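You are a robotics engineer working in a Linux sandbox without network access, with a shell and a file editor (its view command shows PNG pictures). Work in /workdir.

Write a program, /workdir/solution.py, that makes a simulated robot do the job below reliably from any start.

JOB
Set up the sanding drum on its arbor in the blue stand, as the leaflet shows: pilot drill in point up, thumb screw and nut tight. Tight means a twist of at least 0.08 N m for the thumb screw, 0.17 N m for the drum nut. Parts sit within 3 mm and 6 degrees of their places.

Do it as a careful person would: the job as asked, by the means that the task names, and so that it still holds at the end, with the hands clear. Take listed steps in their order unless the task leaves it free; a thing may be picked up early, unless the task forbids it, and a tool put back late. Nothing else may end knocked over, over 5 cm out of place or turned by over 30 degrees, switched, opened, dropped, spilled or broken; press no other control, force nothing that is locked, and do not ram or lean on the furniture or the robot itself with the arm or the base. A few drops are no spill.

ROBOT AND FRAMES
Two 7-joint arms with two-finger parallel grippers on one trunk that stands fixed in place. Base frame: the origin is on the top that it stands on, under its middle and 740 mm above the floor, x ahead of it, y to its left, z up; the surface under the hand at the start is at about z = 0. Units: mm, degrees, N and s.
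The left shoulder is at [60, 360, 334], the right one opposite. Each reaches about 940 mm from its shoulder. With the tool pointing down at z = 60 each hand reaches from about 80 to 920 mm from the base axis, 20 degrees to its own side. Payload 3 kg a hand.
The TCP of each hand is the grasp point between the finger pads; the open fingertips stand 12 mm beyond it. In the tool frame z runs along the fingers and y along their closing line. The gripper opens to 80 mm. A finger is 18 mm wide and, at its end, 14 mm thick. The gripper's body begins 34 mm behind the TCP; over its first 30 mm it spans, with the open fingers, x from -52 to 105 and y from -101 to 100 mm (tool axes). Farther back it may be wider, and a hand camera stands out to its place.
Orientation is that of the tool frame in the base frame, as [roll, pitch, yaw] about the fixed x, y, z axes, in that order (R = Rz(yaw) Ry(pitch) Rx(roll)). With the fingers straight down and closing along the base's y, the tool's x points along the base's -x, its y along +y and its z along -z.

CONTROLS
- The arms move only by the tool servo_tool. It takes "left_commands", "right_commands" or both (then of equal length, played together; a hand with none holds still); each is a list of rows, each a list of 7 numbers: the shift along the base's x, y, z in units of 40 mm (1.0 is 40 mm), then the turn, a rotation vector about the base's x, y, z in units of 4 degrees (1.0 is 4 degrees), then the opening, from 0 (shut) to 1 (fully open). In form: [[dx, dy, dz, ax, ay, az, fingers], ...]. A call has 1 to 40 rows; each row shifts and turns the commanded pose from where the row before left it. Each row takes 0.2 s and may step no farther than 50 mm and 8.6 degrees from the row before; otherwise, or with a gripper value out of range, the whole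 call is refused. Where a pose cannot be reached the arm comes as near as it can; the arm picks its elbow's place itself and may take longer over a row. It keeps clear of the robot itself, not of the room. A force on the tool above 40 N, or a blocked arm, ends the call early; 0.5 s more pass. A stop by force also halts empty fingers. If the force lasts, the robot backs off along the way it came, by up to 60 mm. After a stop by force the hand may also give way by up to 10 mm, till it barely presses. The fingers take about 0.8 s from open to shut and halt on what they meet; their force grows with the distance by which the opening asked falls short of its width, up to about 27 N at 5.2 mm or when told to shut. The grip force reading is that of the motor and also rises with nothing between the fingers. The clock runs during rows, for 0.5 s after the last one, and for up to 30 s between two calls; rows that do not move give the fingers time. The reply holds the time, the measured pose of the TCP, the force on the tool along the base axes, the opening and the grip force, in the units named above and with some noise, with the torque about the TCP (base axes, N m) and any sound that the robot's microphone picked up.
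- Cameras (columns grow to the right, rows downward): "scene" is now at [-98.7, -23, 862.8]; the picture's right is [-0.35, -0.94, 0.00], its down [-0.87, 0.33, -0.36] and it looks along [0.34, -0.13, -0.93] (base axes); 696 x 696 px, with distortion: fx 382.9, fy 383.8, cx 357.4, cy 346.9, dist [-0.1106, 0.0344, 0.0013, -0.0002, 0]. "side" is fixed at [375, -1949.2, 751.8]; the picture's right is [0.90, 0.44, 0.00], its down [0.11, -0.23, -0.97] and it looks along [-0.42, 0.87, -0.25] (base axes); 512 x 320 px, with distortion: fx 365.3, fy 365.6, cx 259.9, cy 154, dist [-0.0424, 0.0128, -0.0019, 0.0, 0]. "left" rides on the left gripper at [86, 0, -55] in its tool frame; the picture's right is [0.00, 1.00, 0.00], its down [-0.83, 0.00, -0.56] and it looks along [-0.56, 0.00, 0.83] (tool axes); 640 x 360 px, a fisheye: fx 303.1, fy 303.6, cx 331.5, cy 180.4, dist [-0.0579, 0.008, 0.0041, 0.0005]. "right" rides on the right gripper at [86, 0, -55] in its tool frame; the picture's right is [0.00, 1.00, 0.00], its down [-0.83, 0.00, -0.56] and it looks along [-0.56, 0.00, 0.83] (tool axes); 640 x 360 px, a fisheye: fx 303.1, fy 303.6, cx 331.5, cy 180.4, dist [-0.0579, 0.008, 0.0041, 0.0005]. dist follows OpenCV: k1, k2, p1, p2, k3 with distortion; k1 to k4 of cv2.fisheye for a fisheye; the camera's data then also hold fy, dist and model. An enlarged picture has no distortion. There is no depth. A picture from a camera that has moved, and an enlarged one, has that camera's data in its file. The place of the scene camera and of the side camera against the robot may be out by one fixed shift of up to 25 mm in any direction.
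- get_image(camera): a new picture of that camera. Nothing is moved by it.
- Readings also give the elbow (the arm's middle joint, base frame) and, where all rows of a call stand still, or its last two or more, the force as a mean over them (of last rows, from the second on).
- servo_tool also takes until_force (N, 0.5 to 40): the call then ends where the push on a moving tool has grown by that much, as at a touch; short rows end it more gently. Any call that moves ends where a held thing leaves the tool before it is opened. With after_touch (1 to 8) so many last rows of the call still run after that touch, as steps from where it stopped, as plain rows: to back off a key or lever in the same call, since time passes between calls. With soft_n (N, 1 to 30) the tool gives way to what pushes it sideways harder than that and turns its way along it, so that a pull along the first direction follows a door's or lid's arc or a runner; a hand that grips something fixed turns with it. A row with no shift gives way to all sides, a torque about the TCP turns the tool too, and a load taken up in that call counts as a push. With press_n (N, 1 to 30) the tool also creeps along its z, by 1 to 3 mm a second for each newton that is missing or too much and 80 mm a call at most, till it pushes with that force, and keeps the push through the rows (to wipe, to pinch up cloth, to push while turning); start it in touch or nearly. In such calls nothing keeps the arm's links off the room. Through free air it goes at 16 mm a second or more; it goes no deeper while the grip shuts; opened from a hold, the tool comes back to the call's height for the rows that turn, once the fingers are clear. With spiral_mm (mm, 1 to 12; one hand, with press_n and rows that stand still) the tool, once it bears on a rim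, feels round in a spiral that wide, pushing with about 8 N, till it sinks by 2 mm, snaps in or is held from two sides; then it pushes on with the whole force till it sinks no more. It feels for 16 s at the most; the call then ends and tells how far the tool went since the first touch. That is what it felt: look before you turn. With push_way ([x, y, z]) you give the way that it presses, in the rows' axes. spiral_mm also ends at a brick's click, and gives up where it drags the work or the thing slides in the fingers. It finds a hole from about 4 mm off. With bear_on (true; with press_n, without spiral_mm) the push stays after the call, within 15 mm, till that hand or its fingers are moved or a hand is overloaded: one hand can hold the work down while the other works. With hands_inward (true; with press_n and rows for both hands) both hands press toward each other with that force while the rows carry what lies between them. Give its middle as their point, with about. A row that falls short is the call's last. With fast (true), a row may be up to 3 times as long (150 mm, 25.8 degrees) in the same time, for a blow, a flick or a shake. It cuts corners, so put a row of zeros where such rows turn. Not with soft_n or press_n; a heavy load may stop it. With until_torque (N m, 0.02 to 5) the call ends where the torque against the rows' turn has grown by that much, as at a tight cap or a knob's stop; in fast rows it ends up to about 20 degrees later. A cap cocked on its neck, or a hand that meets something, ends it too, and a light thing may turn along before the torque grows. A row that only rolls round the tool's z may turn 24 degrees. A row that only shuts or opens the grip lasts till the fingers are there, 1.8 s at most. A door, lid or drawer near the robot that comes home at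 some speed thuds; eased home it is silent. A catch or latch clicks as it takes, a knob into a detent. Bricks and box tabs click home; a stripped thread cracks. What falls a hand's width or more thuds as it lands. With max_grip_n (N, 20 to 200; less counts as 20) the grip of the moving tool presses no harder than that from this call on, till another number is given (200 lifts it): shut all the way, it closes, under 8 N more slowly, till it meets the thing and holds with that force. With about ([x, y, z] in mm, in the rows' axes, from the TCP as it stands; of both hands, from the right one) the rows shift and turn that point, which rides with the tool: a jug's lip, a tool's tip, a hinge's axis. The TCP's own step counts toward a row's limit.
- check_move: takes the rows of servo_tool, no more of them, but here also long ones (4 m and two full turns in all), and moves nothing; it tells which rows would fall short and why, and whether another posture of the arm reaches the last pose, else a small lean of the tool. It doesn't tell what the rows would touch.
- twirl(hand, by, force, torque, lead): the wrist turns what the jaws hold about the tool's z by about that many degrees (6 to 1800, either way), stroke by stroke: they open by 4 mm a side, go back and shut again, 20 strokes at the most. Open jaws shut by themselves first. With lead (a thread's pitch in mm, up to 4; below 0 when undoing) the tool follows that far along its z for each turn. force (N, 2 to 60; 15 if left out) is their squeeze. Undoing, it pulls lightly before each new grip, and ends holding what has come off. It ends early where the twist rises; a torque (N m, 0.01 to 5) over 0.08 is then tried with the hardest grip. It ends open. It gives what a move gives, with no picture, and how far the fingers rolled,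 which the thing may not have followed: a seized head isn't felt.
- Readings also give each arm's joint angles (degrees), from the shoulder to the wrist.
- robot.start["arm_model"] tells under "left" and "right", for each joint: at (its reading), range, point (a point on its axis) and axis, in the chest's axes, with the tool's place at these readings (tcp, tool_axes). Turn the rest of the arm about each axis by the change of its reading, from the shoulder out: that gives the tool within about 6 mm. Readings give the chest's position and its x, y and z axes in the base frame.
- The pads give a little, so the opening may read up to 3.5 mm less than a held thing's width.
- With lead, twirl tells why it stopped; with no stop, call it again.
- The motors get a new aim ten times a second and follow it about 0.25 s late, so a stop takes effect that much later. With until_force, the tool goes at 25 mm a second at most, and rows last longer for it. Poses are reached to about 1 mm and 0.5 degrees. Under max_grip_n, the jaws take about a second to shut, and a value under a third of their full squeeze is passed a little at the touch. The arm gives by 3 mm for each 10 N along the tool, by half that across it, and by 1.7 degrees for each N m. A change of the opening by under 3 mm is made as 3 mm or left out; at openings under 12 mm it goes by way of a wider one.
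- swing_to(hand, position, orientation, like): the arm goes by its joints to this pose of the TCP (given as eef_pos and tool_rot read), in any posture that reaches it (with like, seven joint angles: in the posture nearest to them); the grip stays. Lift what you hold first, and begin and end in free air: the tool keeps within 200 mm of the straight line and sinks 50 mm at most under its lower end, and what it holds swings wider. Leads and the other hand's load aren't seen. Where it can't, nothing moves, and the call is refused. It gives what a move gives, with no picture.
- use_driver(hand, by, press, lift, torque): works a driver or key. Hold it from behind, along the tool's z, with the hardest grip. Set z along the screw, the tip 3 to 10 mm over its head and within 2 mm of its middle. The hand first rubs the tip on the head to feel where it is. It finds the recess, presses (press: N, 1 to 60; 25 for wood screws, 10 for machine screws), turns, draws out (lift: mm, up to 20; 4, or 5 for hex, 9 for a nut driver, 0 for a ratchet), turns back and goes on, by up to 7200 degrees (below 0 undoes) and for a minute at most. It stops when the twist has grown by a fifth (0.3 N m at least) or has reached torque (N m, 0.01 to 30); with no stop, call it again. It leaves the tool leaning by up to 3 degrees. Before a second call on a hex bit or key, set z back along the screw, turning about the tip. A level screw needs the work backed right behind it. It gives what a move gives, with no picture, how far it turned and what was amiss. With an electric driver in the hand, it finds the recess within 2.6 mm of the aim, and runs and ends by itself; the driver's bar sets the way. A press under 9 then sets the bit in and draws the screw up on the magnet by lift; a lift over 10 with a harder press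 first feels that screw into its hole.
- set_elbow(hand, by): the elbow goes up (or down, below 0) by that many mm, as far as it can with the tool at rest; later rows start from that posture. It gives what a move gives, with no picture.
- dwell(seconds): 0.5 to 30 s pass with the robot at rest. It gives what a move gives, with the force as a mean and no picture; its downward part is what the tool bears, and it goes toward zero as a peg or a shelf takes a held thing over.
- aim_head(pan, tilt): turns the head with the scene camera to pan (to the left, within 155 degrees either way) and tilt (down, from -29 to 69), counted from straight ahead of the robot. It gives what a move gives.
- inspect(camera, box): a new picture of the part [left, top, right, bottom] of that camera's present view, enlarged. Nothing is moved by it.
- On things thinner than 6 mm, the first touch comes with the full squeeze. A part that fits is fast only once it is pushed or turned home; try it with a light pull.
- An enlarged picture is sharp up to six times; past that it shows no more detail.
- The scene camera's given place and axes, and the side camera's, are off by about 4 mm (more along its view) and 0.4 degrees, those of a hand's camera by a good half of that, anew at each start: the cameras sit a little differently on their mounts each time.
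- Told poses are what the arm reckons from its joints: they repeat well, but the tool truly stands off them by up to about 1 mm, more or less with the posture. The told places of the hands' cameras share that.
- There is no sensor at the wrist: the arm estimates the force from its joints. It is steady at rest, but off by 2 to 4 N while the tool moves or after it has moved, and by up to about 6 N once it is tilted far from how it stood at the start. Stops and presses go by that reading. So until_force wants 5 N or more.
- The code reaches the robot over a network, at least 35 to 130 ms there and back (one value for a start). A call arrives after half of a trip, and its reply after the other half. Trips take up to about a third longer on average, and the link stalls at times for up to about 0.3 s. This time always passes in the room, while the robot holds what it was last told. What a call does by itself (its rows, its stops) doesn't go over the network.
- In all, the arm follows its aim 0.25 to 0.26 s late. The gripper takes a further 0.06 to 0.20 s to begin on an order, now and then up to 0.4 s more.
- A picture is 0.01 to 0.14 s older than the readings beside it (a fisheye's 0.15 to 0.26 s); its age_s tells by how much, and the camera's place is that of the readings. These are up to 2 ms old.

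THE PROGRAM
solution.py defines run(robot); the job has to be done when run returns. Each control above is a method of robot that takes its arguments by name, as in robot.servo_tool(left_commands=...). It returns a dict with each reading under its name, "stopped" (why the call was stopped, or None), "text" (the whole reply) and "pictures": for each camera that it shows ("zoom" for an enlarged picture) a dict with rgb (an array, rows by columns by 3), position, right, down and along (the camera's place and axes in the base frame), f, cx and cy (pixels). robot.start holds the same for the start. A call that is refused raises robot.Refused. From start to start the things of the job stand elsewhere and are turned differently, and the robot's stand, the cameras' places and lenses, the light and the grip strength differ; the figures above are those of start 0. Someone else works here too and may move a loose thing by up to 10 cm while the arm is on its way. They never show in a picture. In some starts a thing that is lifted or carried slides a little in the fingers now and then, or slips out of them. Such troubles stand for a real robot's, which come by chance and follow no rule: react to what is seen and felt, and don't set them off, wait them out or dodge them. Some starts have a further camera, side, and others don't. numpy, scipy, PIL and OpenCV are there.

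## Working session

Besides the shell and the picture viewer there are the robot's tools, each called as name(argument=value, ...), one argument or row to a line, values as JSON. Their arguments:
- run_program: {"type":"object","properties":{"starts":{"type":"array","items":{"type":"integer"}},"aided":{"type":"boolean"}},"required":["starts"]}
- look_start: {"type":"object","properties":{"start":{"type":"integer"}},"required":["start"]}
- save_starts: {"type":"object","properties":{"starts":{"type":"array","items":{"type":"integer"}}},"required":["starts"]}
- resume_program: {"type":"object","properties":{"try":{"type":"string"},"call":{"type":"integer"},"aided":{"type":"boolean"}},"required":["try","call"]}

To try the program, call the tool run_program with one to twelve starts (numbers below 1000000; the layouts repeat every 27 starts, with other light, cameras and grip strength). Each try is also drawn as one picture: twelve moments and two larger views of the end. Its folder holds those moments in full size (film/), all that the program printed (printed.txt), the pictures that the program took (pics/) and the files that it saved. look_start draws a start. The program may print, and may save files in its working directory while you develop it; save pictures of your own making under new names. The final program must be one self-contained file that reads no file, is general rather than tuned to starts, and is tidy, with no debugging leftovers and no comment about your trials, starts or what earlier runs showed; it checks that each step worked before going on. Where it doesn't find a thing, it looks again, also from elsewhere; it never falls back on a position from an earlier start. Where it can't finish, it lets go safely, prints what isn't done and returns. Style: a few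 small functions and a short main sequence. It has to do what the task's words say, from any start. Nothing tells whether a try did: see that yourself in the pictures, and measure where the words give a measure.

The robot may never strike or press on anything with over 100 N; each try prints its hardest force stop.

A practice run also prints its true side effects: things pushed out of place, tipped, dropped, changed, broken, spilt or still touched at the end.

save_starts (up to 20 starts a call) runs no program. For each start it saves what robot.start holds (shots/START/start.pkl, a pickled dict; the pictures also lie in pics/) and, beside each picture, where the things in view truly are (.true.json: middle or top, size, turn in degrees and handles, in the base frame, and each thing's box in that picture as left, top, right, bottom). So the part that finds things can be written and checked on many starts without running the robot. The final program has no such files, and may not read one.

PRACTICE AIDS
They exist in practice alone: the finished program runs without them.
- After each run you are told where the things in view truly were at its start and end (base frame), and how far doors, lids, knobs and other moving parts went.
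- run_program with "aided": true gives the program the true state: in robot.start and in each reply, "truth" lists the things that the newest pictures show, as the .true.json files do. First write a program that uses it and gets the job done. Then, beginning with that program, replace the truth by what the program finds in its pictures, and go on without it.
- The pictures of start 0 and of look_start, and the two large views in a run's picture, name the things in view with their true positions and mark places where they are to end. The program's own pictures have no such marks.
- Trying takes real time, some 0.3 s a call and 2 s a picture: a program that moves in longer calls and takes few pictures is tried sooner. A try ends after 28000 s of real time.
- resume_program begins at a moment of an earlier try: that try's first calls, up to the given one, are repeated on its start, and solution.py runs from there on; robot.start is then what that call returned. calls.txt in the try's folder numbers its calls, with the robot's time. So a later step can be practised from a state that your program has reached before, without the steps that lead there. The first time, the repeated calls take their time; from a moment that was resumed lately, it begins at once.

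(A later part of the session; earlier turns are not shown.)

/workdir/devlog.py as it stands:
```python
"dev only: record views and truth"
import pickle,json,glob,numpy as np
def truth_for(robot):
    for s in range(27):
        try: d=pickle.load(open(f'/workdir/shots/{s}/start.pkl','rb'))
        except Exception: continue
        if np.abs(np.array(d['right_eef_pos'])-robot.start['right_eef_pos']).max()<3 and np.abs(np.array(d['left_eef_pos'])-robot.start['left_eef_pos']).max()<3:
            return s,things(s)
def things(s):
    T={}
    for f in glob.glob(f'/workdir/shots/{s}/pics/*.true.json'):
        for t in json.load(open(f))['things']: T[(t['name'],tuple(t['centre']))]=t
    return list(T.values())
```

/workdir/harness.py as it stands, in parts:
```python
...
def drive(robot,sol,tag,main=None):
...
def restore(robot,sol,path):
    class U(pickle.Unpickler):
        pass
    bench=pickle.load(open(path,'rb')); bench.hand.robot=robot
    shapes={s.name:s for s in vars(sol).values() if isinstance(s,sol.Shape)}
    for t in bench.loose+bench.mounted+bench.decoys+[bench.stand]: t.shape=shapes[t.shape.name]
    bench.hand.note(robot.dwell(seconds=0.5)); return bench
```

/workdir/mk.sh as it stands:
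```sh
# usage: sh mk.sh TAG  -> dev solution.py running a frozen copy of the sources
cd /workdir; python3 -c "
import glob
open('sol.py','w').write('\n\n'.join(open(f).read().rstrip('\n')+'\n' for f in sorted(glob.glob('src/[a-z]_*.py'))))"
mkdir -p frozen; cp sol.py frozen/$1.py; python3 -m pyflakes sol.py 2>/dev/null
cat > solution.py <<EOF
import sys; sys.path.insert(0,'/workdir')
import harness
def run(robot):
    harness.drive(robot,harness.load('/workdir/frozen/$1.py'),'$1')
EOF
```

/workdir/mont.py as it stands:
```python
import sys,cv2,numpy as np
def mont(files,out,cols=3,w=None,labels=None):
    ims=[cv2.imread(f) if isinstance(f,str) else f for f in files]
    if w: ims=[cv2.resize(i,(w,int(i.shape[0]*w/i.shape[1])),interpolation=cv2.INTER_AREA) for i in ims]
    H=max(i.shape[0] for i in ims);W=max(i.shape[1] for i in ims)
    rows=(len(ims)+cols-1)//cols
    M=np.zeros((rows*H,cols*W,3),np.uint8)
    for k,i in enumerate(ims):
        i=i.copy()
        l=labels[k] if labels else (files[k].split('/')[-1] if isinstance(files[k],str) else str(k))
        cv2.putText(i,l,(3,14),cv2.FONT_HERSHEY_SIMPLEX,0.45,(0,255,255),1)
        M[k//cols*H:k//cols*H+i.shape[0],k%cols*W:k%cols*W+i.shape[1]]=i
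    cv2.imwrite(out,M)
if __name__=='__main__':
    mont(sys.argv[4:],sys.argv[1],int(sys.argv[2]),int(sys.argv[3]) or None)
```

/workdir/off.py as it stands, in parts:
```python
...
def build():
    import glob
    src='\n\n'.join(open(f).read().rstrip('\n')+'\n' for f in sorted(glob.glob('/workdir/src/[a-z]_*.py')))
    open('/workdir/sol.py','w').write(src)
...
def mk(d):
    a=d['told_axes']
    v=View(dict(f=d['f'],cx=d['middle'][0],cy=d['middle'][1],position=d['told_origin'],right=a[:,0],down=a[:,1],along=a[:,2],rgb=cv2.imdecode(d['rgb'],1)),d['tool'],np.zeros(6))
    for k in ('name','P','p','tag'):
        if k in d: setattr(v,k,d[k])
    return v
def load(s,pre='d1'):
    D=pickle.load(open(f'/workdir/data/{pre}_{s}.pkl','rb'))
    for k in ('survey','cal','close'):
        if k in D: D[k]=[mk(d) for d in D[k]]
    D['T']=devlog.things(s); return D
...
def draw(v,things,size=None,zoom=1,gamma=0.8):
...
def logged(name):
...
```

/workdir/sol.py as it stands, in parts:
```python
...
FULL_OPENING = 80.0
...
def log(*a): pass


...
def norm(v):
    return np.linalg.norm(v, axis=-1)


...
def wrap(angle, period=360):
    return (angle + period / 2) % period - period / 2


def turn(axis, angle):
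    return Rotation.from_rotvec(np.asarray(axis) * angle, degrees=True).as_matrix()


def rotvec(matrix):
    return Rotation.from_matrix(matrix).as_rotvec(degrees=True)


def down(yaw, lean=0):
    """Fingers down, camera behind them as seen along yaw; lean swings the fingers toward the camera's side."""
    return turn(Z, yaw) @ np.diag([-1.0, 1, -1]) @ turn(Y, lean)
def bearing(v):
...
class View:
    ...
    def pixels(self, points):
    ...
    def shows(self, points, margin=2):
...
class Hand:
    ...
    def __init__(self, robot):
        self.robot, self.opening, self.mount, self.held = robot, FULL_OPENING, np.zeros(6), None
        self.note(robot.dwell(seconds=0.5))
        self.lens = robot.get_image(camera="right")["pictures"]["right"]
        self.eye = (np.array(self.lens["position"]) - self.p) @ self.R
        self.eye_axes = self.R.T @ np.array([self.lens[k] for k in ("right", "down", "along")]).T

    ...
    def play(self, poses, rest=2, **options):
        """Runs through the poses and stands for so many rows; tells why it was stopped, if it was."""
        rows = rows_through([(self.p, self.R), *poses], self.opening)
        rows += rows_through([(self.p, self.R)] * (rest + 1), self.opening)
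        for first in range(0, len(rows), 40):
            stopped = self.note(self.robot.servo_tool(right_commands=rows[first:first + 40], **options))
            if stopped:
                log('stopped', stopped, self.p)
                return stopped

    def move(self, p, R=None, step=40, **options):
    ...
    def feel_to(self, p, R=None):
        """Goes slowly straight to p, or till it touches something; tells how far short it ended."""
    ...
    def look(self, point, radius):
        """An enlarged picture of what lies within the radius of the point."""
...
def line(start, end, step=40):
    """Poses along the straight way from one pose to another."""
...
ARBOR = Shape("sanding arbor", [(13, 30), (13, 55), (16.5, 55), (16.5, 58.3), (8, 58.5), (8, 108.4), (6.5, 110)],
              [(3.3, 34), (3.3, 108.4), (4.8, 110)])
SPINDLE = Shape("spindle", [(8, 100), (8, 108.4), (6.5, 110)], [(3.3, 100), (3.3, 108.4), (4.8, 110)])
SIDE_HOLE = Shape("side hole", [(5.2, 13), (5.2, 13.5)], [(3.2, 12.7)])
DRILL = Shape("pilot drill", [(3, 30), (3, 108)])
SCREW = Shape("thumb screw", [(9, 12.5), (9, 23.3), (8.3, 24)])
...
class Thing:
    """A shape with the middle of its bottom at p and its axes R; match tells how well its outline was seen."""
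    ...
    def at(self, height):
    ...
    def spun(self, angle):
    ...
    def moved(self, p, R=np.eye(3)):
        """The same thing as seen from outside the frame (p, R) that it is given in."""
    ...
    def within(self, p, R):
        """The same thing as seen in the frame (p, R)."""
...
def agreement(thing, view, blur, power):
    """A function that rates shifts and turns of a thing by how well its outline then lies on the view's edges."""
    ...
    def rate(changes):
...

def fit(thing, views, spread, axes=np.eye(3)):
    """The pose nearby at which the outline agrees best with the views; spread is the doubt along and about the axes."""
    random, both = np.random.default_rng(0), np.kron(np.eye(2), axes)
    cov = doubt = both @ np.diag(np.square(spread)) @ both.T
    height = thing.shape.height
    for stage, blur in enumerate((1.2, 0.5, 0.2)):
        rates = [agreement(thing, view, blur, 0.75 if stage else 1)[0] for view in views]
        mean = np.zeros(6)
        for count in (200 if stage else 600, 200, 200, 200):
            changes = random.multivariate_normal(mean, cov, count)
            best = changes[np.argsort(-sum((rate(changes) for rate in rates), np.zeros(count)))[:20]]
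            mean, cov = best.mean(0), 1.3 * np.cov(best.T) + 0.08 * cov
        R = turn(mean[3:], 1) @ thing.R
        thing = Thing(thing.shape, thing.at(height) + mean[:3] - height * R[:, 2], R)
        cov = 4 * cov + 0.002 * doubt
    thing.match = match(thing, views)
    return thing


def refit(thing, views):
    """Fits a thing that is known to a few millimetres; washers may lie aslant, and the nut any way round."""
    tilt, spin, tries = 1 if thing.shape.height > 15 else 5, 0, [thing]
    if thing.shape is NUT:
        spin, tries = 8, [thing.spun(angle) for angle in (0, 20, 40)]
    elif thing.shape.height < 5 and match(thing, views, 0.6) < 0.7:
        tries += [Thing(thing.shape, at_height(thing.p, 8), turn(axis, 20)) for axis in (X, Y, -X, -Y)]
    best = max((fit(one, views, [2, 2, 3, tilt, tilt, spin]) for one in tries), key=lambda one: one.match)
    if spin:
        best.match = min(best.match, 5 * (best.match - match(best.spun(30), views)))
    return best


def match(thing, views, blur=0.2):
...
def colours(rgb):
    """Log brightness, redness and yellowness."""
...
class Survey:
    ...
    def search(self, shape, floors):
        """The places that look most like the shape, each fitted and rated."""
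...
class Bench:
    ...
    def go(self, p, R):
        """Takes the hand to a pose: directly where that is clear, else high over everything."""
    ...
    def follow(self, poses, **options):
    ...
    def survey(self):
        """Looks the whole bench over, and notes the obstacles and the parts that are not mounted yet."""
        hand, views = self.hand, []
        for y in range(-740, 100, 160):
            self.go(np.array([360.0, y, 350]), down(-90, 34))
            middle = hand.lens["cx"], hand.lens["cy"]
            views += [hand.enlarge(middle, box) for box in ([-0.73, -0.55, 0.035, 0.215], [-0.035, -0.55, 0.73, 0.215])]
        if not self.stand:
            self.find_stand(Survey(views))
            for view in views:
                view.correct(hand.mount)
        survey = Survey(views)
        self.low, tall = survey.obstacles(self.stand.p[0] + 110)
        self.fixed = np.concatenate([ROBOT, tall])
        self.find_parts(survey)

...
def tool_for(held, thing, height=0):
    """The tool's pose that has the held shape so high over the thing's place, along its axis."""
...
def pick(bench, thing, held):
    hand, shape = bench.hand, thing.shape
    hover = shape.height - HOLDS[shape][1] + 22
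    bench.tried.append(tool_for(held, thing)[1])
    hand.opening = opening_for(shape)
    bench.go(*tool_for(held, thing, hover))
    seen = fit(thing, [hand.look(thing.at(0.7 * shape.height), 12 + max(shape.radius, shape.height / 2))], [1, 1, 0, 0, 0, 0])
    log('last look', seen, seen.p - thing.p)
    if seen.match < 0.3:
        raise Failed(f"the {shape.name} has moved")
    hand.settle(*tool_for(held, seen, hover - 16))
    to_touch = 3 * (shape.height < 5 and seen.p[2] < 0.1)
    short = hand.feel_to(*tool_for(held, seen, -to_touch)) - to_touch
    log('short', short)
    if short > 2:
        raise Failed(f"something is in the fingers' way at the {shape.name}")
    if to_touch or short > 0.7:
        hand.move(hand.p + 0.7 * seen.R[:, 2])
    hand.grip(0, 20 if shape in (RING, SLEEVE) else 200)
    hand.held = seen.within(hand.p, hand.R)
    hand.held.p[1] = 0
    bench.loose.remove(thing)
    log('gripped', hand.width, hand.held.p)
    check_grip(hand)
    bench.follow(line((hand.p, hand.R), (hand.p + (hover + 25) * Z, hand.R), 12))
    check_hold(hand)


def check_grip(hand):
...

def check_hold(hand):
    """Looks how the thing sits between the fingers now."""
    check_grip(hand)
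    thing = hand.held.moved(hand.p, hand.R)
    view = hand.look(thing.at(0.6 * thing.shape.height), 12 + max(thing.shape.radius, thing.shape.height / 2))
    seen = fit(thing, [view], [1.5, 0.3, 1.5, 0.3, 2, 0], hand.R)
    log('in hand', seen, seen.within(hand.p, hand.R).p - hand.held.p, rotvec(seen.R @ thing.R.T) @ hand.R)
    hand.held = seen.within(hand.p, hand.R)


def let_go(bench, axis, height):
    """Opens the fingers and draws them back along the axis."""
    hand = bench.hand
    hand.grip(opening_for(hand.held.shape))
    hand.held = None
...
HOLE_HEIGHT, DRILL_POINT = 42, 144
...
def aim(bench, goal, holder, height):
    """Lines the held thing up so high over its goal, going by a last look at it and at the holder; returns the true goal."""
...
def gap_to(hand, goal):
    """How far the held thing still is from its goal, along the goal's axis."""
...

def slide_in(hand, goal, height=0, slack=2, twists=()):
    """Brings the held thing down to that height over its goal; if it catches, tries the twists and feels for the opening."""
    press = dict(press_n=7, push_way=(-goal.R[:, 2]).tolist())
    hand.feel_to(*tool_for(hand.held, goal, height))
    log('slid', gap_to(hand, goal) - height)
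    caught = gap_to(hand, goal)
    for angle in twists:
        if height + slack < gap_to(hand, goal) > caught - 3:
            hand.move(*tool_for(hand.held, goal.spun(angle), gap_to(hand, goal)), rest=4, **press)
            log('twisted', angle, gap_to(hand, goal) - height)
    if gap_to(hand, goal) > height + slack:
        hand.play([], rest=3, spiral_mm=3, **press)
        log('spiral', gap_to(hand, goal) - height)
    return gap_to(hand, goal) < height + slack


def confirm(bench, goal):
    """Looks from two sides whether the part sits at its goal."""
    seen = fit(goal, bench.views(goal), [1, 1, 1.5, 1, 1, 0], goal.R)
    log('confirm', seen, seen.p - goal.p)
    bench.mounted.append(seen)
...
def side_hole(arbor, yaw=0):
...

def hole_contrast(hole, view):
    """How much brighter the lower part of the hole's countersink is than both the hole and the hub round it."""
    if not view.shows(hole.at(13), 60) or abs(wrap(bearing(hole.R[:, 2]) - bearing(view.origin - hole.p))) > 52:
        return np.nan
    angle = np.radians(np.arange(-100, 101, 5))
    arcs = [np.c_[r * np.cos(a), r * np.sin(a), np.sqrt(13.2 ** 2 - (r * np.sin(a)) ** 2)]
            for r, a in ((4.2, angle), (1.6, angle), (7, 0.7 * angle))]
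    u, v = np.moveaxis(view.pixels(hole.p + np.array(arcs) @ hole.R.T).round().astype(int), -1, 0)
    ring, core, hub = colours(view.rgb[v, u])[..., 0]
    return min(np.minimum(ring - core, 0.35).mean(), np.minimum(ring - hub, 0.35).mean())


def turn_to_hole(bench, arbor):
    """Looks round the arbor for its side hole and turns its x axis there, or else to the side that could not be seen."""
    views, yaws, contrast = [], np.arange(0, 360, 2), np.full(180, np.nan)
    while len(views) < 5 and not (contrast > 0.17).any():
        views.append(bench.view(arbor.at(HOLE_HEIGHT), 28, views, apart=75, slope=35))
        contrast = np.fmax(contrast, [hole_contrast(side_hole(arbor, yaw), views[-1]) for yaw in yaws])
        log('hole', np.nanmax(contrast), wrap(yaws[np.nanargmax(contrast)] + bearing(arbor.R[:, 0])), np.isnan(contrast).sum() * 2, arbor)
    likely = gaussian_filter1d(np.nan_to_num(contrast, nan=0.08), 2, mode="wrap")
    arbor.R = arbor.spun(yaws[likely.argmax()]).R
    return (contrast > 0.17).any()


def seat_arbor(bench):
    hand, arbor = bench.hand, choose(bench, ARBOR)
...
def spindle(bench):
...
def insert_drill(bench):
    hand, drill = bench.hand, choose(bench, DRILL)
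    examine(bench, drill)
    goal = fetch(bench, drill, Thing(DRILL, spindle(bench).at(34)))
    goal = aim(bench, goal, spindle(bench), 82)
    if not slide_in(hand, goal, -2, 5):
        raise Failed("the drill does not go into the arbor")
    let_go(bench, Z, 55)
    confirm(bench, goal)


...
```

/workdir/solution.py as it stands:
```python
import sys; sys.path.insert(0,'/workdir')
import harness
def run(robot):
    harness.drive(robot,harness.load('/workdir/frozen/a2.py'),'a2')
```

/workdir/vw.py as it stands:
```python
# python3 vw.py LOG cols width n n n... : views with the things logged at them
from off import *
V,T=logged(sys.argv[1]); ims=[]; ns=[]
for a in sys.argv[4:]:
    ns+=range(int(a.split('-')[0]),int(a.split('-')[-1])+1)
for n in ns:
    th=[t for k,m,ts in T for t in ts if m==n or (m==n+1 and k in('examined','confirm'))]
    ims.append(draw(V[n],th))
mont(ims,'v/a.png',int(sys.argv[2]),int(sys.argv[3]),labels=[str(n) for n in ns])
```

View /workdir/v/a.png

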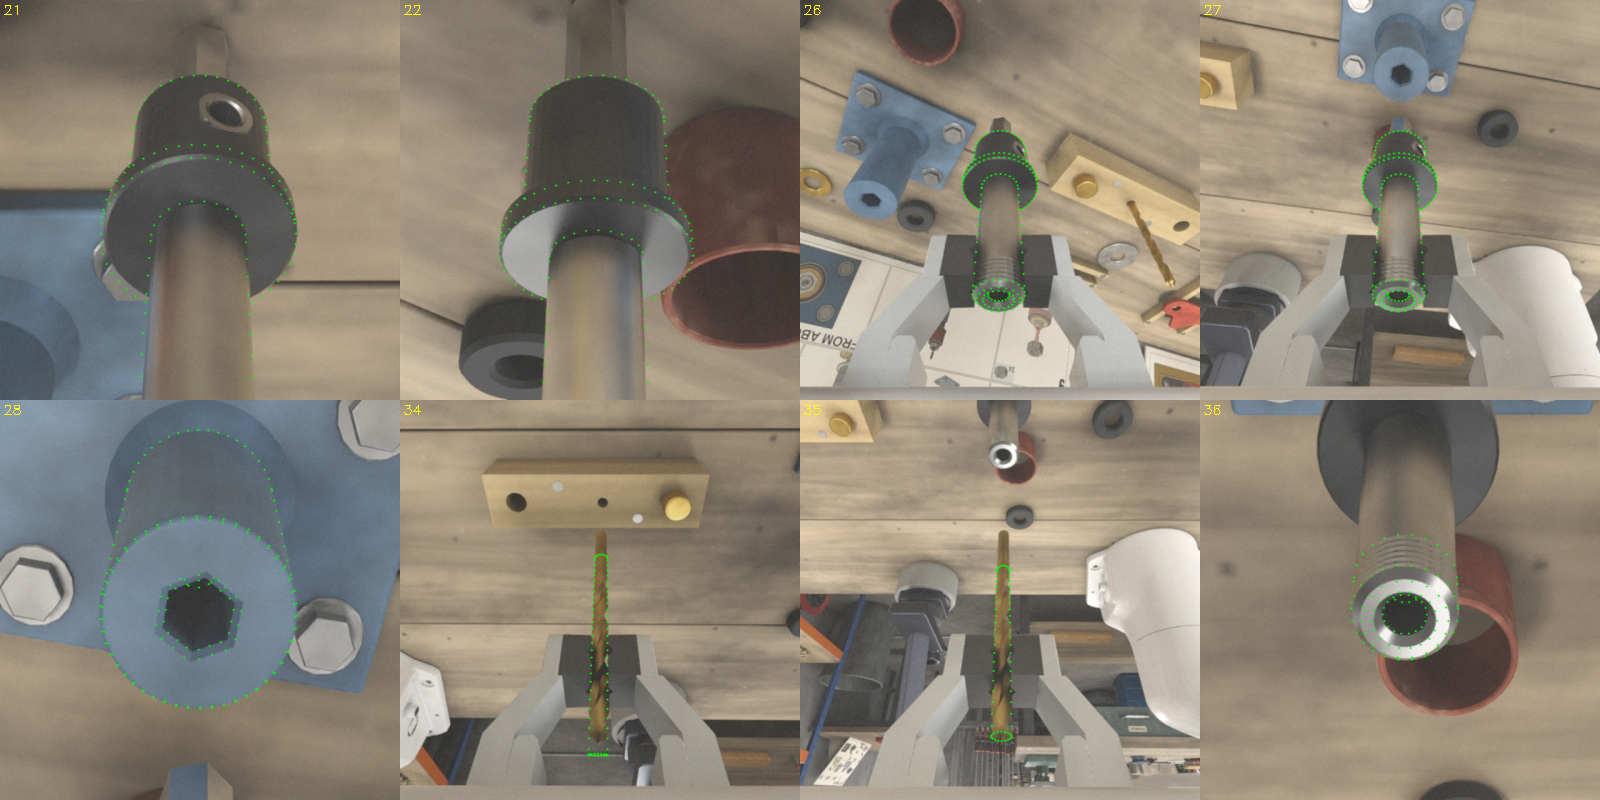

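```bash
cd /workdir && cat > ed.py <<'E'
def sub(p,a,b):
    p='/workdir/src/'+p+'.py'; s=open(p).read(); assert s.count(a)==1,(p,s.count(a),a); open(p,'w').write(s.replace(a,b))
def fn(p,name,new,indent=''):
    "replace a whole function"
    import re
    p='/workdir/src/'+p+'.py'; s=open(p).read()
    m=re.search(r'^'+indent+r'def '+name+r'\(.*?(?=^'+indent+r'(?:def |class |@|# ---)|^\S|\Z)' if indent else r'^def '+name+r'\(.*?\n(?=^\S|\Z)',s,re.S|re.M); assert m,name
    tail='\n'*(len(m.group(0))-len(m.group(0).rstrip('\n')))
    open(p,'w').write(s[:m.start()]+(new.strip('\n')+tail if new else '')+s[m.end():])
E
python3 - <<'E'
from ed import *
fn('b_shapes','fit','''
def fit(thing, views, spread, axes=np.eye(3)):
    """The pose nearby at which the outline agrees best with the views; spread is the doubt along and about the axes."""
    random, height = np.random.default_rng(0), thing.shape.height
    scale = np.kron(np.eye(2), axes) * spread
    mean, cov, seen = np.zeros(6), np.eye(6), thing
    for stage, blur in enumerate((1.2, 0.5, 0.2)):
        rates, origin = [agreement(seen, view, blur, 0.75 if stage else 1)[0] for view in views], mean
        for count in (200 if stage else 600, 200, 200, 200):
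            tries = random.multivariate_normal(mean, cov, count)
            rating = sum((rate((tries - origin) @ scale.T) for rate in rates), np.zeros(count))
            best = tries[np.argsort(0.007 * rating.max() * norm(tries * np.sign(spread)) ** 2 - rating)[:20]]
            mean, cov = best.mean(0), 1.3 * np.cov(best.T) + 0.08 * cov
        shift, angles = np.split(scale @ mean, 2)
        R = turn(angles, 1) @ thing.R
        seen = Thing(thing.shape, thing.at(height) + shift - height * R[:, 2], R)
        cov = 3 * cov + 0.002 * np.eye(6)
    seen.match = match(seen, views)
    return seen
''')
sub('b_shapes','[(3, 30), (3, 108)]','[(2.6, 0), (3, 0.4), (3, 108)]')
sub('b_shapes','[(5.2, 13), (5.2, 13.5)], [(3.2, 12.7)]','[(5.2, 13), (5.2, 13.6)], [(3.2, 13.4)]')
sub('b_shapes','tilt, spin, tries = 1 if thing.shape.height > 15 else 5, 0, [thing]','tilt, spin, tries = 1 if thing.shape.height > 15 else 6, 0, [thing]')
sub('d_bench','''range(-740, 100, 160):
            self.go(np.array([360.0, y, 350]), down(-90, 34))''','''range(-500, 301, 160):
            self.go(np.array([360.0, y, 350]), down(90, 34))''')
fn('e_handling','check_hold','''
def check_hold(hand):
    """Looks how the thing sits between the fingers; the first look, before it is lifted, tells the error in distance."""
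    check_grip(hand)
    before, shape = hand.held, hand.held.shape
    thing = before.moved(hand.p, hand.R)
    view = hand.look(thing.at(0.55 * shape.height), 10 + max(shape.radius, shape.height / 2))
    seen = fit(thing, [view], [1, 0.3, 1.5, 0.3, 0.5 if shape.height > 50 else 2, 0], hand.R).within(hand.p, hand.R)
    if hand.bias is None:
        sight, axis = before.at(shape.height / 2) - hand.eye, before.R[:, 2]
        hand.bias = sight * ((seen.p - before.p) @ axis) / (sight @ axis)
    hand.held = seen.moved(-hand.bias)
    log('in hand', hand.held.moved(hand.p, hand.R), hand.held.p - before.p, rotvec(seen.R @ before.R.T), 'bias', hand.bias, 'w', hand.width)
''')
sub('e_handling','''    hand.held = seen.within(hand.p, hand.R)
    hand.held.p[1] = 0
    bench.loose.remove(thing)
    log('gripped', hand.width, hand.held.p)
    check_grip(hand)
    bench.follow(line((hand.p, hand.R), (hand.p + (hover + 25) * Z, hand.R), 12))
    check_hold(hand)
''','''    hand.held, hand.bias = seen.within(hand.p, hand.R), None
    hand.held.p[1] = 0
    log('gripped', hand.width, hand.held.p)
    check_hold(hand)
    bench.loose.remove(thing)
    bench.follow(line((hand.p, hand.R), (hand.p + (hover + 25) * Z, hand.R), 12))
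    check_grip(hand)
''')
sub('a_base','self.robot, self.opening, self.mount, self.held = robot, FULL_OPENING, np.zeros(6), None','self.robot, self.opening, self.mount = robot, FULL_OPENING, np.zeros(6)\n        self.held = self.bias = None')
fn('f_steps','slide_in','''
def slide_in(hand, goal, height=0, slack=2, twists=()):
    """Brings the held thing down to that height over its goal; where it catches, tries the twists and then a spiral."""
    axis = goal.R[:, 2]
    press = dict(rest=4, press_n=7, push_way=(-axis).tolist())
    hand.feel_to(*tool_for(hand.held, goal, height))
    log('slid', gap_to(hand, goal) - height)
    for angle in (*twists, None):
        caught = gap_to(hand, goal)
        if caught < height + slack:
            break
        if angle:
            hand.move(*tool_for(hand.held, goal.spun(angle), caught), **press)
        else:
            hand.play([], spiral_mm=3, **press)
        if height + slack < gap_to(hand, goal) < caught - 1.5:
            hand.feel_to(hand.p + (height - gap_to(hand, goal)) * axis)
        log('twisted', angle, gap_to(hand, goal) - height)
    return gap_to(hand, goal) < height + slack
''')
fn('f_steps','hole_contrast','''
def hole_contrast(hole, view):
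    """How much brighter the lower half of the ring round the hole is than both the hole and the hub."""
    if not view.shows(hole.at(13), 60) or abs(wrap(bearing(hole.R[:, 2]) - bearing(view.origin - hole.p))) > 52:
        return np.nan
    angle = np.radians(np.arange(-100, 101, 5))
    arcs = [np.c_[r * np.cos(a), r * np.sin(a), np.sqrt(out ** 2 - (r * np.sin(a)) ** 2)]
            for r, a, out in ((4.1, angle, 13.6), (1.2, angle, 13), (7, 0.7 * angle, 13))]
    points = np.array(arcs)[:, None] + np.outer([-0.7, 0.2, 1.1], X)[:, None]
    u, v = np.moveaxis(view.pixels(hole.p + points @ hole.R.T).round().astype(int), -1, 0)
    ring, core, hub = colours(view.rgb[v, u])[..., 0]
    return np.minimum(ring - [core, hub], 0.45).mean(-1).min(0).max()
''')
fn('f_steps','turn_to_hole','''
def turn_to_hole(bench, arbor):
    """Looks round the arbor for its side hole and turns its x axis there, or else to a side that could not be seen."""
    views, yaws, contrast = [], np.arange(0, 360, 2), np.full(180, np.nan)
    while len(views) < 5 and not (contrast > 0.2).any():
        views.append(bench.view(arbor.at(HOLE_HEIGHT), 28, views, apart=75, slope=35))
        seen = fit(arbor, views[-1:], [0.7, 0.7, 0, 0, 0, 0])
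        contrast = np.fmax(contrast, [hole_contrast(side_hole(seen, yaw), views[-1]) for yaw in yaws])
        log('hole', np.nanmax(contrast), wrap(yaws[np.nanargmax(contrast)] + bearing(arbor.R[:, 0])), np.isnan(contrast).sum() * 2, seen)
    likely = np.maximum(np.nan_to_num(contrast, nan=0.07), 0) ** 3
    arbor.R = arbor.spun(yaws[gaussian_filter1d(likely, 4, mode="wrap").argmax()]).R
    return (contrast > 0.2).any()
''')
sub('a_base',"log('stopped', stopped, self.p)","log('stopped', stopped[:75], self.p)")
E
cat > t2.py <<'E'
from off import *
L=pickle.load(open('data/holes.pkl','rb'))
V,T=logged('a2_2'); t=[ts[0] for k,n,ts in T if k=='hole'][0]; t.R=np.eye(3)
L+=[(V[i],t,160,f'a2/{i}') for i in range(20,25)]
yaws=np.arange(0,360,2)
out=[];F=[]
for v,t,y,s in L:
    t=fit(Thing(ARBOR,t.p),[v],[.7,.7,0,0,0,0])
    sc=np.array([hole_contrast(side_hole(t,k),v) for k in yaws]); near=abs(wrap(yaws-y))<20
    if np.isfinite(sc[abs(wrap(yaws-y))<2]).any(): 
        g=gaussian_filter1d(np.maximum(np.nan_to_num(sc),0)**3,4,mode='wrap')
        out.append(f'{s}:{np.nanmax(sc[near]):.2f}/{wrap(yaws[near][g[near].argmax()]-y):.0f}')
    F.append(np.nanmax(np.r_[0,sc[~near]]))
print(*out,np.sort(F)[-3:])
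E
python3 t2.py; sh mk.sh a3
```

```text
2/18:-0.15/-18 2/21:0.31/0 3:0.07/-5 6:0.03/-18 8:0.21/5 10:0.29/-1 11:0.05/10 14:0.26/-2 a2/21:0.38/0 [0.1  0.12 0.15]
```

run_program(
  starts=[2],
  aided=true,
)

```text
start 2: the program ran to its end; ended at 26 s after 23 calls; force stops 0; side effects: none; picture: runs/021_start2/film.png
truly, at the start (base frame, mm): sanding arbor middle [275.0, -83.0, 55.0], turned 160.0 degrees; pilot drill middle [305.0, 60.0, 59.0], turned 90.0 degrees; wide washer middle [396.0, 136.0, 2.0], turned 81.0 degrees; rubber ring middle [292.0, -241.0, 6.0], turned -49.0 degrees; rubber ring middle [156.0, -154.0, 6.0], turned 82.0 degrees; rubber ring middle [440.0, -94.0, 6.0], turned 6.0 degrees; sanding sleeve middle [255.0, -146.0, 18.0], turned -97.0 degrees; brass washer middle [449.0, -197.0, 2.0], turned 118.0 degrees; thumb screw middle [305.0, 10.0, 34.0], turned 90.0 degrees; drum nut middle [433.0, -291.0, 6.0], turned -2.0 degrees; leaflet middle [616.0, -42.0, 133.0], turned -89.0 degrees; spur plate middle [442.0, 290.0, 14.0], turned -90.0 degrees; inner plate middle [355.0, 290.0, 14.0], turned -90.0 degrees
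truly, at the end (base frame, mm): sanding arbor middle [275.0, -83.0, 55.0], turned 160.0 degrees; pilot drill middle [305.0, 60.0, 59.0], turned 90.0 degrees; wide washer middle [396.0, 136.0, 2.0], turned 81.0 degrees; rubber ring middle [292.0, -241.0, 6.0], turned -49.0 degrees; rubber ring middle [156.0, -154.0, 6.0], turned 82.0 degrees; rubber ring middle [440.0, -94.0, 6.0], turned 6.0 degrees; sanding sleeve middle [255.0, -146.0, 18.0], turned -97.0 degrees; brass washer middle [449.0, -197.0, 2.0], turned 118.0 degrees; thumb screw middle [305.0, 10.0, 34.0], turned 90.0 degrees; drum nut middle [433.0, -291.0, 6.0], turned -2.0 degrees; inner plate middle [355.0, 290.0, 14.0], turned -90.0 degrees; inner plate middle [280.0, 290.0, 14.0], turned -90.0 degrees; spur plate middle [442.0, 290.0, 14.0], turned -90.0 degrees; chain roller middle [250.0, 429.0, 13.0], turned 90.0 degrees; lock collar middle [465.0, 417.0, 6.0], turned 90.0 degrees; chain roller middle [250.0, 493.0, 13.0], turned 90.0 degrees
  File "/workdir/frozen/a3.py", line 606, in survey
    self.go(np.array([360.0, y, 350]), down(90, 34))
    ~~~~~~~^^^^^^^^^^^^^^^^^^^^^^^^^^^^^^^^^^^^^^^^^
  File "/workdir/frozen/a3.py", line 562, in go
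    raise Failed("the arm does not reach its aim")
sol.Failed: the arm does not reach its aim

/workdir/logs/a3_2
```

```bash
cd /workdir && grep -v "found\|swing" logs/a3_2.txt | cut -c1-190 | tail -n +3
```

```text
  File "/workdir/harness.py", line 50, in drive
    try: (main or sol.run)(R())
         ~~~~~~~~~~~~~~~~~^^^^^
  File "/workdir/frozen/a3.py", line 1033, in run
    bench.survey()
    ~~~~~~~~~~~~^^
  File "/workdir/frozen/a3.py", line 606, in survey
    self.go(np.array([360.0, y, 350]), down(90, 34))
    ~~~~~~~^^^^^^^^^^^^^^^^^^^^^^^^^^^^^^^^^^^^^^^^^
  File "/workdir/frozen/a3.py", line 562, in go
    raise Failed("the arm does not reach its aim")
sol.Failed: the arm does not reach its aim
26s c23 v9 END real 38 cpu 1
```

```bash
cd /workdir && head -2 logs/a3_2.txt | cut -c1-330; python3 mont.py v/a.png 2 640 $(ls runs/021_start2/film/* | tail -2); python3 -c "
import pickle
m=pickle.load(open('shots/2/start.pkl','rb'))['arm_model']['right']; print(m['range'])"
```

```text
23s c21 v9 swing inf
26s c23 v9 short [-28.  -63.4 -19. ] [-0.3   0.17 -0.01] [791.70 [69.52 0 0 140 -11.28 70 -23.59]] F [-0.5 -0.8  1.4] M [ 0.33  0.05 -0.03] [72.60 55.50 -7.60 31.90 -8.00 123.80 -26.10]
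[[-164.0, 164.0], [-99.0, 99.0], [-164.0, 164.0], [6.0, 174.0], [-164.0, 164.0], [-33.0, 179.0], [-209.0, 119.0]]
```

View /workdir/v/a.png

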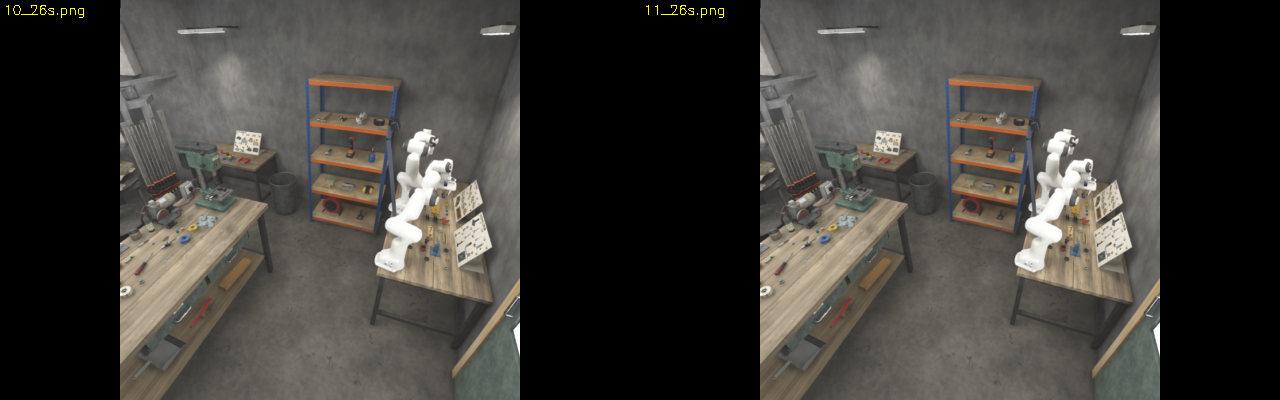

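```bash
cd /workdir && python3 - <<'E'
from ed import *
sub('d_bench','''range(-500, 301, 160):
            self.go(np.array([360.0, y, 350]), down(90, 34))''','''range(-625, 176, 160):
            self.go(np.array([360.0, y, 375]), down(90, 10))''')
E
sh mk.sh a4
```

```text
(no output)
```

run_program(
  starts=[2],
  aided=true,
)

```text
start 2: the program ran to its end; ended at 177 s after 98 calls; force stops 0; side effects: sa drill is still touched; picture: runs/022_start2/film.png
truly, at the start (base frame, mm): sanding arbor middle [275.0, -83.0, 55.0], turned 160.0 degrees; pilot drill middle [305.0, 60.0, 59.0], turned 90.0 degrees; wide washer middle [396.0, 136.0, 2.0], turned 81.0 degrees; rubber ring middle [292.0, -241.0, 6.0], turned -49.0 degrees; rubber ring middle [156.0, -154.0, 6.0], turned 82.0 degrees; rubber ring middle [440.0, -94.0, 6.0], turned 6.0 degrees; sanding sleeve middle [255.0, -146.0, 18.0], turned -97.0 degrees; brass washer middle [449.0, -197.0, 2.0], turned 118.0 degrees; thumb screw middle [305.0, 10.0, 34.0], turned 90.0 degrees; drum nut middle [433.0, -291.0, 6.0], turned -2.0 degrees; leaflet middle [616.0, -42.0, 133.0], turned -89.0 degrees; spur plate middle [442.0, 290.0, 14.0], turned -90.0 degrees; inner plate middle [355.0, 290.0, 14.0], turned -90.0 degrees
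truly, at the end (base frame, mm): sanding arbor middle [355.0, -135.0, 110.0], turned -89.0 degrees; pilot drill middle [358.0, -141.0, 220.0], turned 97.0 degrees; wide washer middle [396.0, 136.0, 2.0], turned 81.0 degrees; rubber ring middle [292.0, -241.0, 6.0], turned -49.0 degrees; rubber ring middle [156.0, -154.0, 6.0], turned 82.0 degrees; rubber ring middle [440.0, -94.0, 6.0], turned 6.0 degrees; sanding sleeve middle [255.0, -146.0, 18.0], turned -97.0 degrees; brass washer middle [449.0, -197.0, 2.0], turned 118.0 degrees; thumb screw middle [305.0, 10.0, 34.0], turned 90.0 degrees; drum nut middle [433.0, -291.0, 6.0], turned -2.0 degrees; leaflet middle [616.0, -42.0, 133.0], turned -89.0 degrees; pin link middle [265.0, 760.0, 29.0], turned -90.0 degrees
able(x)]); return f(bench,*a,**k)
                                                                                      ~^^^^^^^^^^^^^^
  File "/workdir/frozen/a4.py", line 951, in insert_drill
    raise Failed("the drill does not go into the arbor")
sol.Failed: the drill does not go into the arbor

/workdir/logs/a4_2
```

```bash
cd /workdir && grep -v "found\|swing" logs/a4_2.txt | cut -c1-190 | tail -n +3
```

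```text
47s c39 v17 STEP seat_arbor
77s c43 v19 examined <arbor [274.8 -82.4  -0.4] t0.1 m0.59 err[-0.1  0.7 -0.4] T(t0 y160)>
81s c45 v20 hole 0.07 10.00 256 <arbor [275.  -81.9   0. ] t0.0 m0.32 err[-0.   1.1  0. ] T(t0 y160)>
86s c47 v21 hole 0.35 162.00 152 <arbor [274.9 -82.1   0. ] t0.0 m0.33 err[-0.1  0.9  0. ] T(t0 y160)>
86s c47 v21 plan sanding arbor 0.53 0.00
87s c49 v22 last look <arbor [274.8 -82.4   0. ] t0.0 m0.57 err[-0.2  0.6  0. ] T(t0 y160)> [-0.03 -0.08  0.  ]
96s c54 v22 short -0.51 F [-0.7 -0.9  1.2] M [ 0.11 -0.07 -0.08]
97s c55 v22 gripped 15.70 [ -0.67   0.   101.5 ]
97s c56 v23 in hand <arbor [274.8 -81.9  -0. ] t0.2 m0.49 err[-0.3  0.3 -0. ] T(t0 y160)> [-0.17 -0.19  0.  ] [ 0.2 -0.   0. ] bias [-0.69 -0.    0.82] w 15.70
107s c61 v24 in hand <arbor [ 339.9 -114.3   98.8] t0.1 m0.52 err[-0.2  0.7 -0.2] T(t0 y-93)> [-0.2   0.01  0.07] [-0.1   0.05  0.  ] bias [-0.69 -0.    0.82] w 15.70
107s c62 v25 holder <stand [ 355.1 -134.4    0. ] t0.0 m0.40> [-0.17  0.18  0.  ]
117s c67 v25 slid 1.23 F [1.6 0.4 1.4] M [-0.2   0.07 -0.02]
125s c73 v27 confirm <arbor [ 354.9 -134.6   54.5] t0.2 m0.58 err[ 0.1  0.4 -0.5] T(t0 y-93)> [-0.18 -0.23 -0.49]
125s c73 v27 STEP insert_drill
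132s c77 v29 examined <drill [305.   59.9   2.8] t0.3 m0.37 err[ 0.1  0.1 -1.2] T(t0 y90)>
132s c77 v29 plan pilot drill 0.00 0.00
134s c79 v30 last look <drill [305.   60.    2.8] t0.3 m0.42 err[ 0.1  0.2 -1.2] T(t0 y90)> [0.05 0.07 0.  ]
142s c84 v30 short -0.15 F [-0.5  0.2  2.1] M [0.02 0.03 0.08]
144s c85 v30 gripped 5.40 [ 1.59  0.   90.86]
144s c86 v31 in hand <drill [303.1  64.    2.8] t0.1 m0.30 err[-1.8  3.9 -1.2] T(t0 y90)> [-4.46 -0.87  0.02] [ 0.18 -0.25  0.  ] bias [ 3.01  0.01 -3.28] w 5.40
152s c91 v32 in hand <drill [ 341.  -112.3  173.1] t0.4 m0.53 err[-2.2  5.  -6.9] T(t0 y90)> [-0.97  0.22  5.54] [-0.14  0.27 -0.  ] bias [ 3.01  0.01 -3.28] w 5.40
152s c92 v33 holder <spindle [ 354.9 -134.3   54.5] t0.0 m0.55 err[-0.1  0.7 -0.5] T(t0 y-93)> [ 0.01  0.29 -0.  ]
159s c97 v33 stopped stopped in row 5 (right hand): the force on the tool changed by as much as  [ 357.8 -137.4  254.7] F [ 0.7 -0.6  2. ] M [-0.03 -0.01  0.03]
159s c97 v33 slid 71.78 F [ 0.7 -0.6  2. ] M [-0.03 -0.01  0.03]
177s c98 v33 twisted None 71.01
Traceback (most recent call last):
  File "/workdir/harness.py", line 50, in drive
    try: (main or sol.run)(R())
         ~~~~~~~~~~~~~~~~~^^^^^
  File "/workdir/frozen/a4.py", line 1035, in run
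    insert_drill(bench)
    ~~~~~~~~~~~~^^^^^^^
  File "/workdir/harness.py", line 60, in g
    sol.log('STEP',name,*[getattr(x,'name',x) for x in a if not callable(x)]); return f(bench,*a,**k)
                                                                                      ~^^^^^^^^^^^^^^
  File "/workdir/frozen/a4.py", line 951, in insert_drill
    raise Failed("the drill does not go into the arbor")
sol.Failed: the drill does not go into the arbor
177s c98 v33 END real 259 cpu 32
```

```bash
cd /workdir && cat > t1.py <<'E'
from off import *
V,T=logged('a4_2'); ims=[]
for n,z in ((28,108),(29,108),(30,108),(30,30),(31,108),(32,108),(32,2)):
    v=V[n]; tt=[t for t in v.truth if t['name']=='pilot drill'][0]
    d=Thing(DRILL,np.array(tt['centre'])-55*Z); u=v.pixels(d.at(z))
    im=draw(v,[d],zoom=3); s=int(3*v.f*24/norm(d.at(z)-v.origin))
    ims.append(cv2.resize(cv2.getRectSubPix(im,(s,s),(float(u[0]*3+1),float(u[1]*3+1))),(330,330)))
ims.append(cv2.resize(draw(V[31],[]),(330,330)))
mont(ims,'v/a.png',4)
E
python3 t1.py
```

```text
(no output)
```

View /workdir/v/a.png

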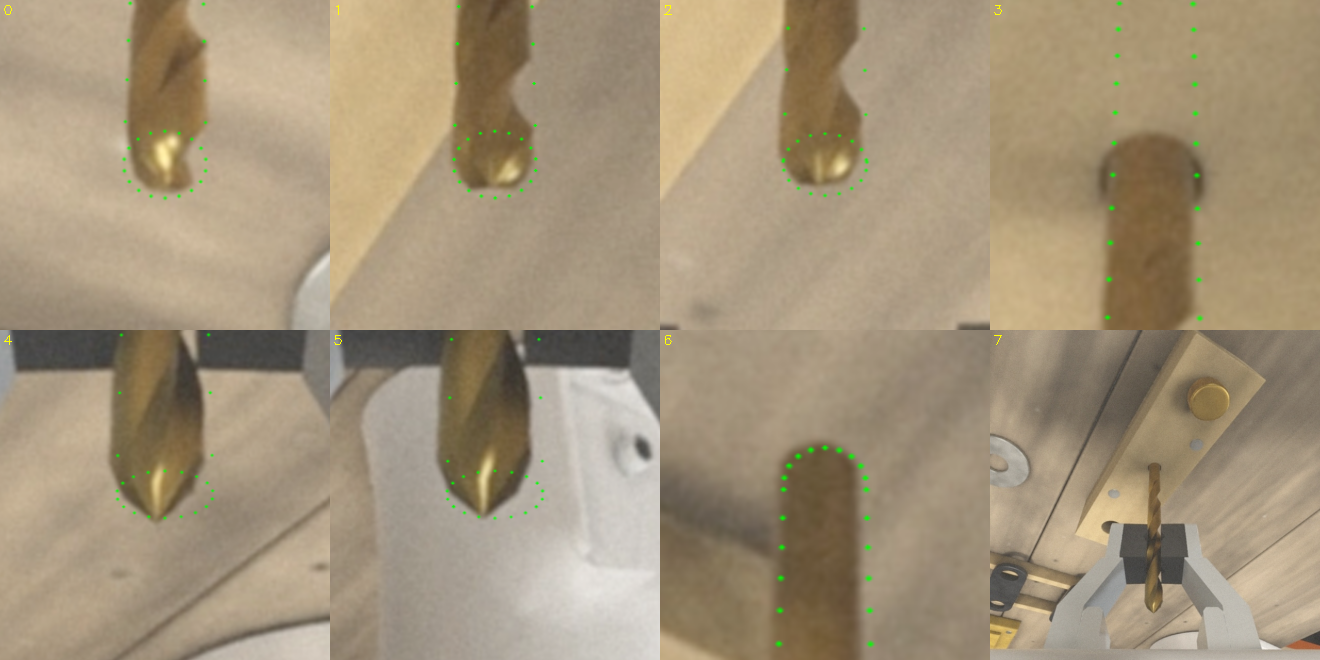

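```bash
cd /workdir && python3 - <<'E'
from ed import *
sub('b_shapes','[(2.6, 0), (3, 0.4), (3, 108)]','[(2.9, 0), (2.9, 106.5)]')
sub('e_handling','''    before, shape = hand.held, hand.held.shape
''','''    before, shape = hand.held, hand.held.shape
    if shape is DRILL:
        return
''')
sub('f_steps','goal = aim(bench, goal, spindle(bench), 82)','goal = aim(bench, goal, spindle(bench), 86)')
E
cat > res.sh <<'E'
# usage: sh res.sh TAG STATE 'python statements using sol, bench'
sh /workdir/mk.sh $1
cat > /workdir/solution.py <<EOF
import sys; sys.path.insert(0,'/workdir')
import harness, numpy as np
def run(robot):
    sol=harness.load('/workdir/frozen/$1.py')
    def main(r):
        bench=harness.restore(r,sol,'/workdir/logs/$2.state'); hand=bench.hand
        g=vars(sol); g.update(bench=bench,hand=hand,robot=r)
        exec('''$3''',g)
    harness.drive(robot,sol,'$1',main)
EOF
E
sh res.sh a5 a4_2_c73 'insert_drill(bench); tighten_screw(bench); [stack(bench,*a) for a in STACK]; tighten_nut(bench)'
```

```text
(no output)
```

resume_program(
  try="022_start2",
  call=73,
  aided=true,
)

```text
start 2: the program ran to its end; ended at 199 s after 45 calls; force stops 1, the hardest at 40 N; side effects: sa screw is still touched; picture: runs/023_start2/film.png
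truly, at the start (base frame, mm): sanding arbor middle [275.0, -83.0, 55.0], turned 160.0 degrees; pilot drill middle [305.0, 60.0, 59.0], turned 90.0 degrees; wide washer middle [396.0, 136.0, 2.0], turned 81.0 degrees; rubber ring middle [292.0, -241.0, 6.0], turned -49.0 degrees; rubber ring middle [156.0, -154.0, 6.0], turned 82.0 degrees; rubber ring middle [440.0, -94.0, 6.0], turned 6.0 degrees; sanding sleeve middle [255.0, -146.0, 18.0], turned -97.0 degrees; brass washer middle [449.0, -197.0, 2.0], turned 118.0 degrees; thumb screw middle [305.0, 10.0, 34.0], turned 90.0 degrees; drum nut middle [433.0, -291.0, 6.0], turned -2.0 degrees; leaflet middle [616.0, -42.0, 133.0], turned -89.0 degrees; spur plate middle [442.0, 290.0, 14.0], turned -90.0 degrees; inner plate middle [355.0, 290.0, 14.0], turned -90.0 degrees
truly, at the end (base frame, mm): sanding arbor middle [355.0, -135.0, 110.0], turned -92.0 degrees; pilot drill middle [355.0, -134.0, 144.0], turned 90.0 degrees; wide washer middle [396.0, 136.0, 2.0], turned 81.0 degrees; rubber ring middle [292.0, -241.0, 6.0], turned -49.0 degrees; rubber ring middle [156.0, -154.0, 6.0], turned 82.0 degrees; rubber ring middle [440.0, -94.0, 6.0], turned 6.0 degrees; sanding sleeve middle [255.0, -146.0, 18.0], turned -97.0 degrees; brass washer middle [449.0, -197.0, 2.0], turned 118.0 degrees; thumb screw middle [354.0, -175.0, 101.0], turned -1.0 degrees; drum nut middle [433.0, -291.0, 6.0], turned -2.0 degrees; leaflet middle [616.0, -42.0, 133.0], turned -89.0 degrees; pin link middle [265.0, 760.0, 29.0], turned -90.0 degrees; chain roller middle [250.0, 621.0, 13.0], turned 90.0 degrees
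 in go
    self.follow(way)
    ~~~~~~~~~~~^^^^^
  File "/workdir/frozen/a5.py", line 572, in follow
    raise Failed(stopped)
sol.Failed: stopped in row 8 (right hand): the force on the tool passed its limit at 40 N (the readings are from after the stop); the commanded pose is now the measured one

/workdir/logs/a5_x355
```

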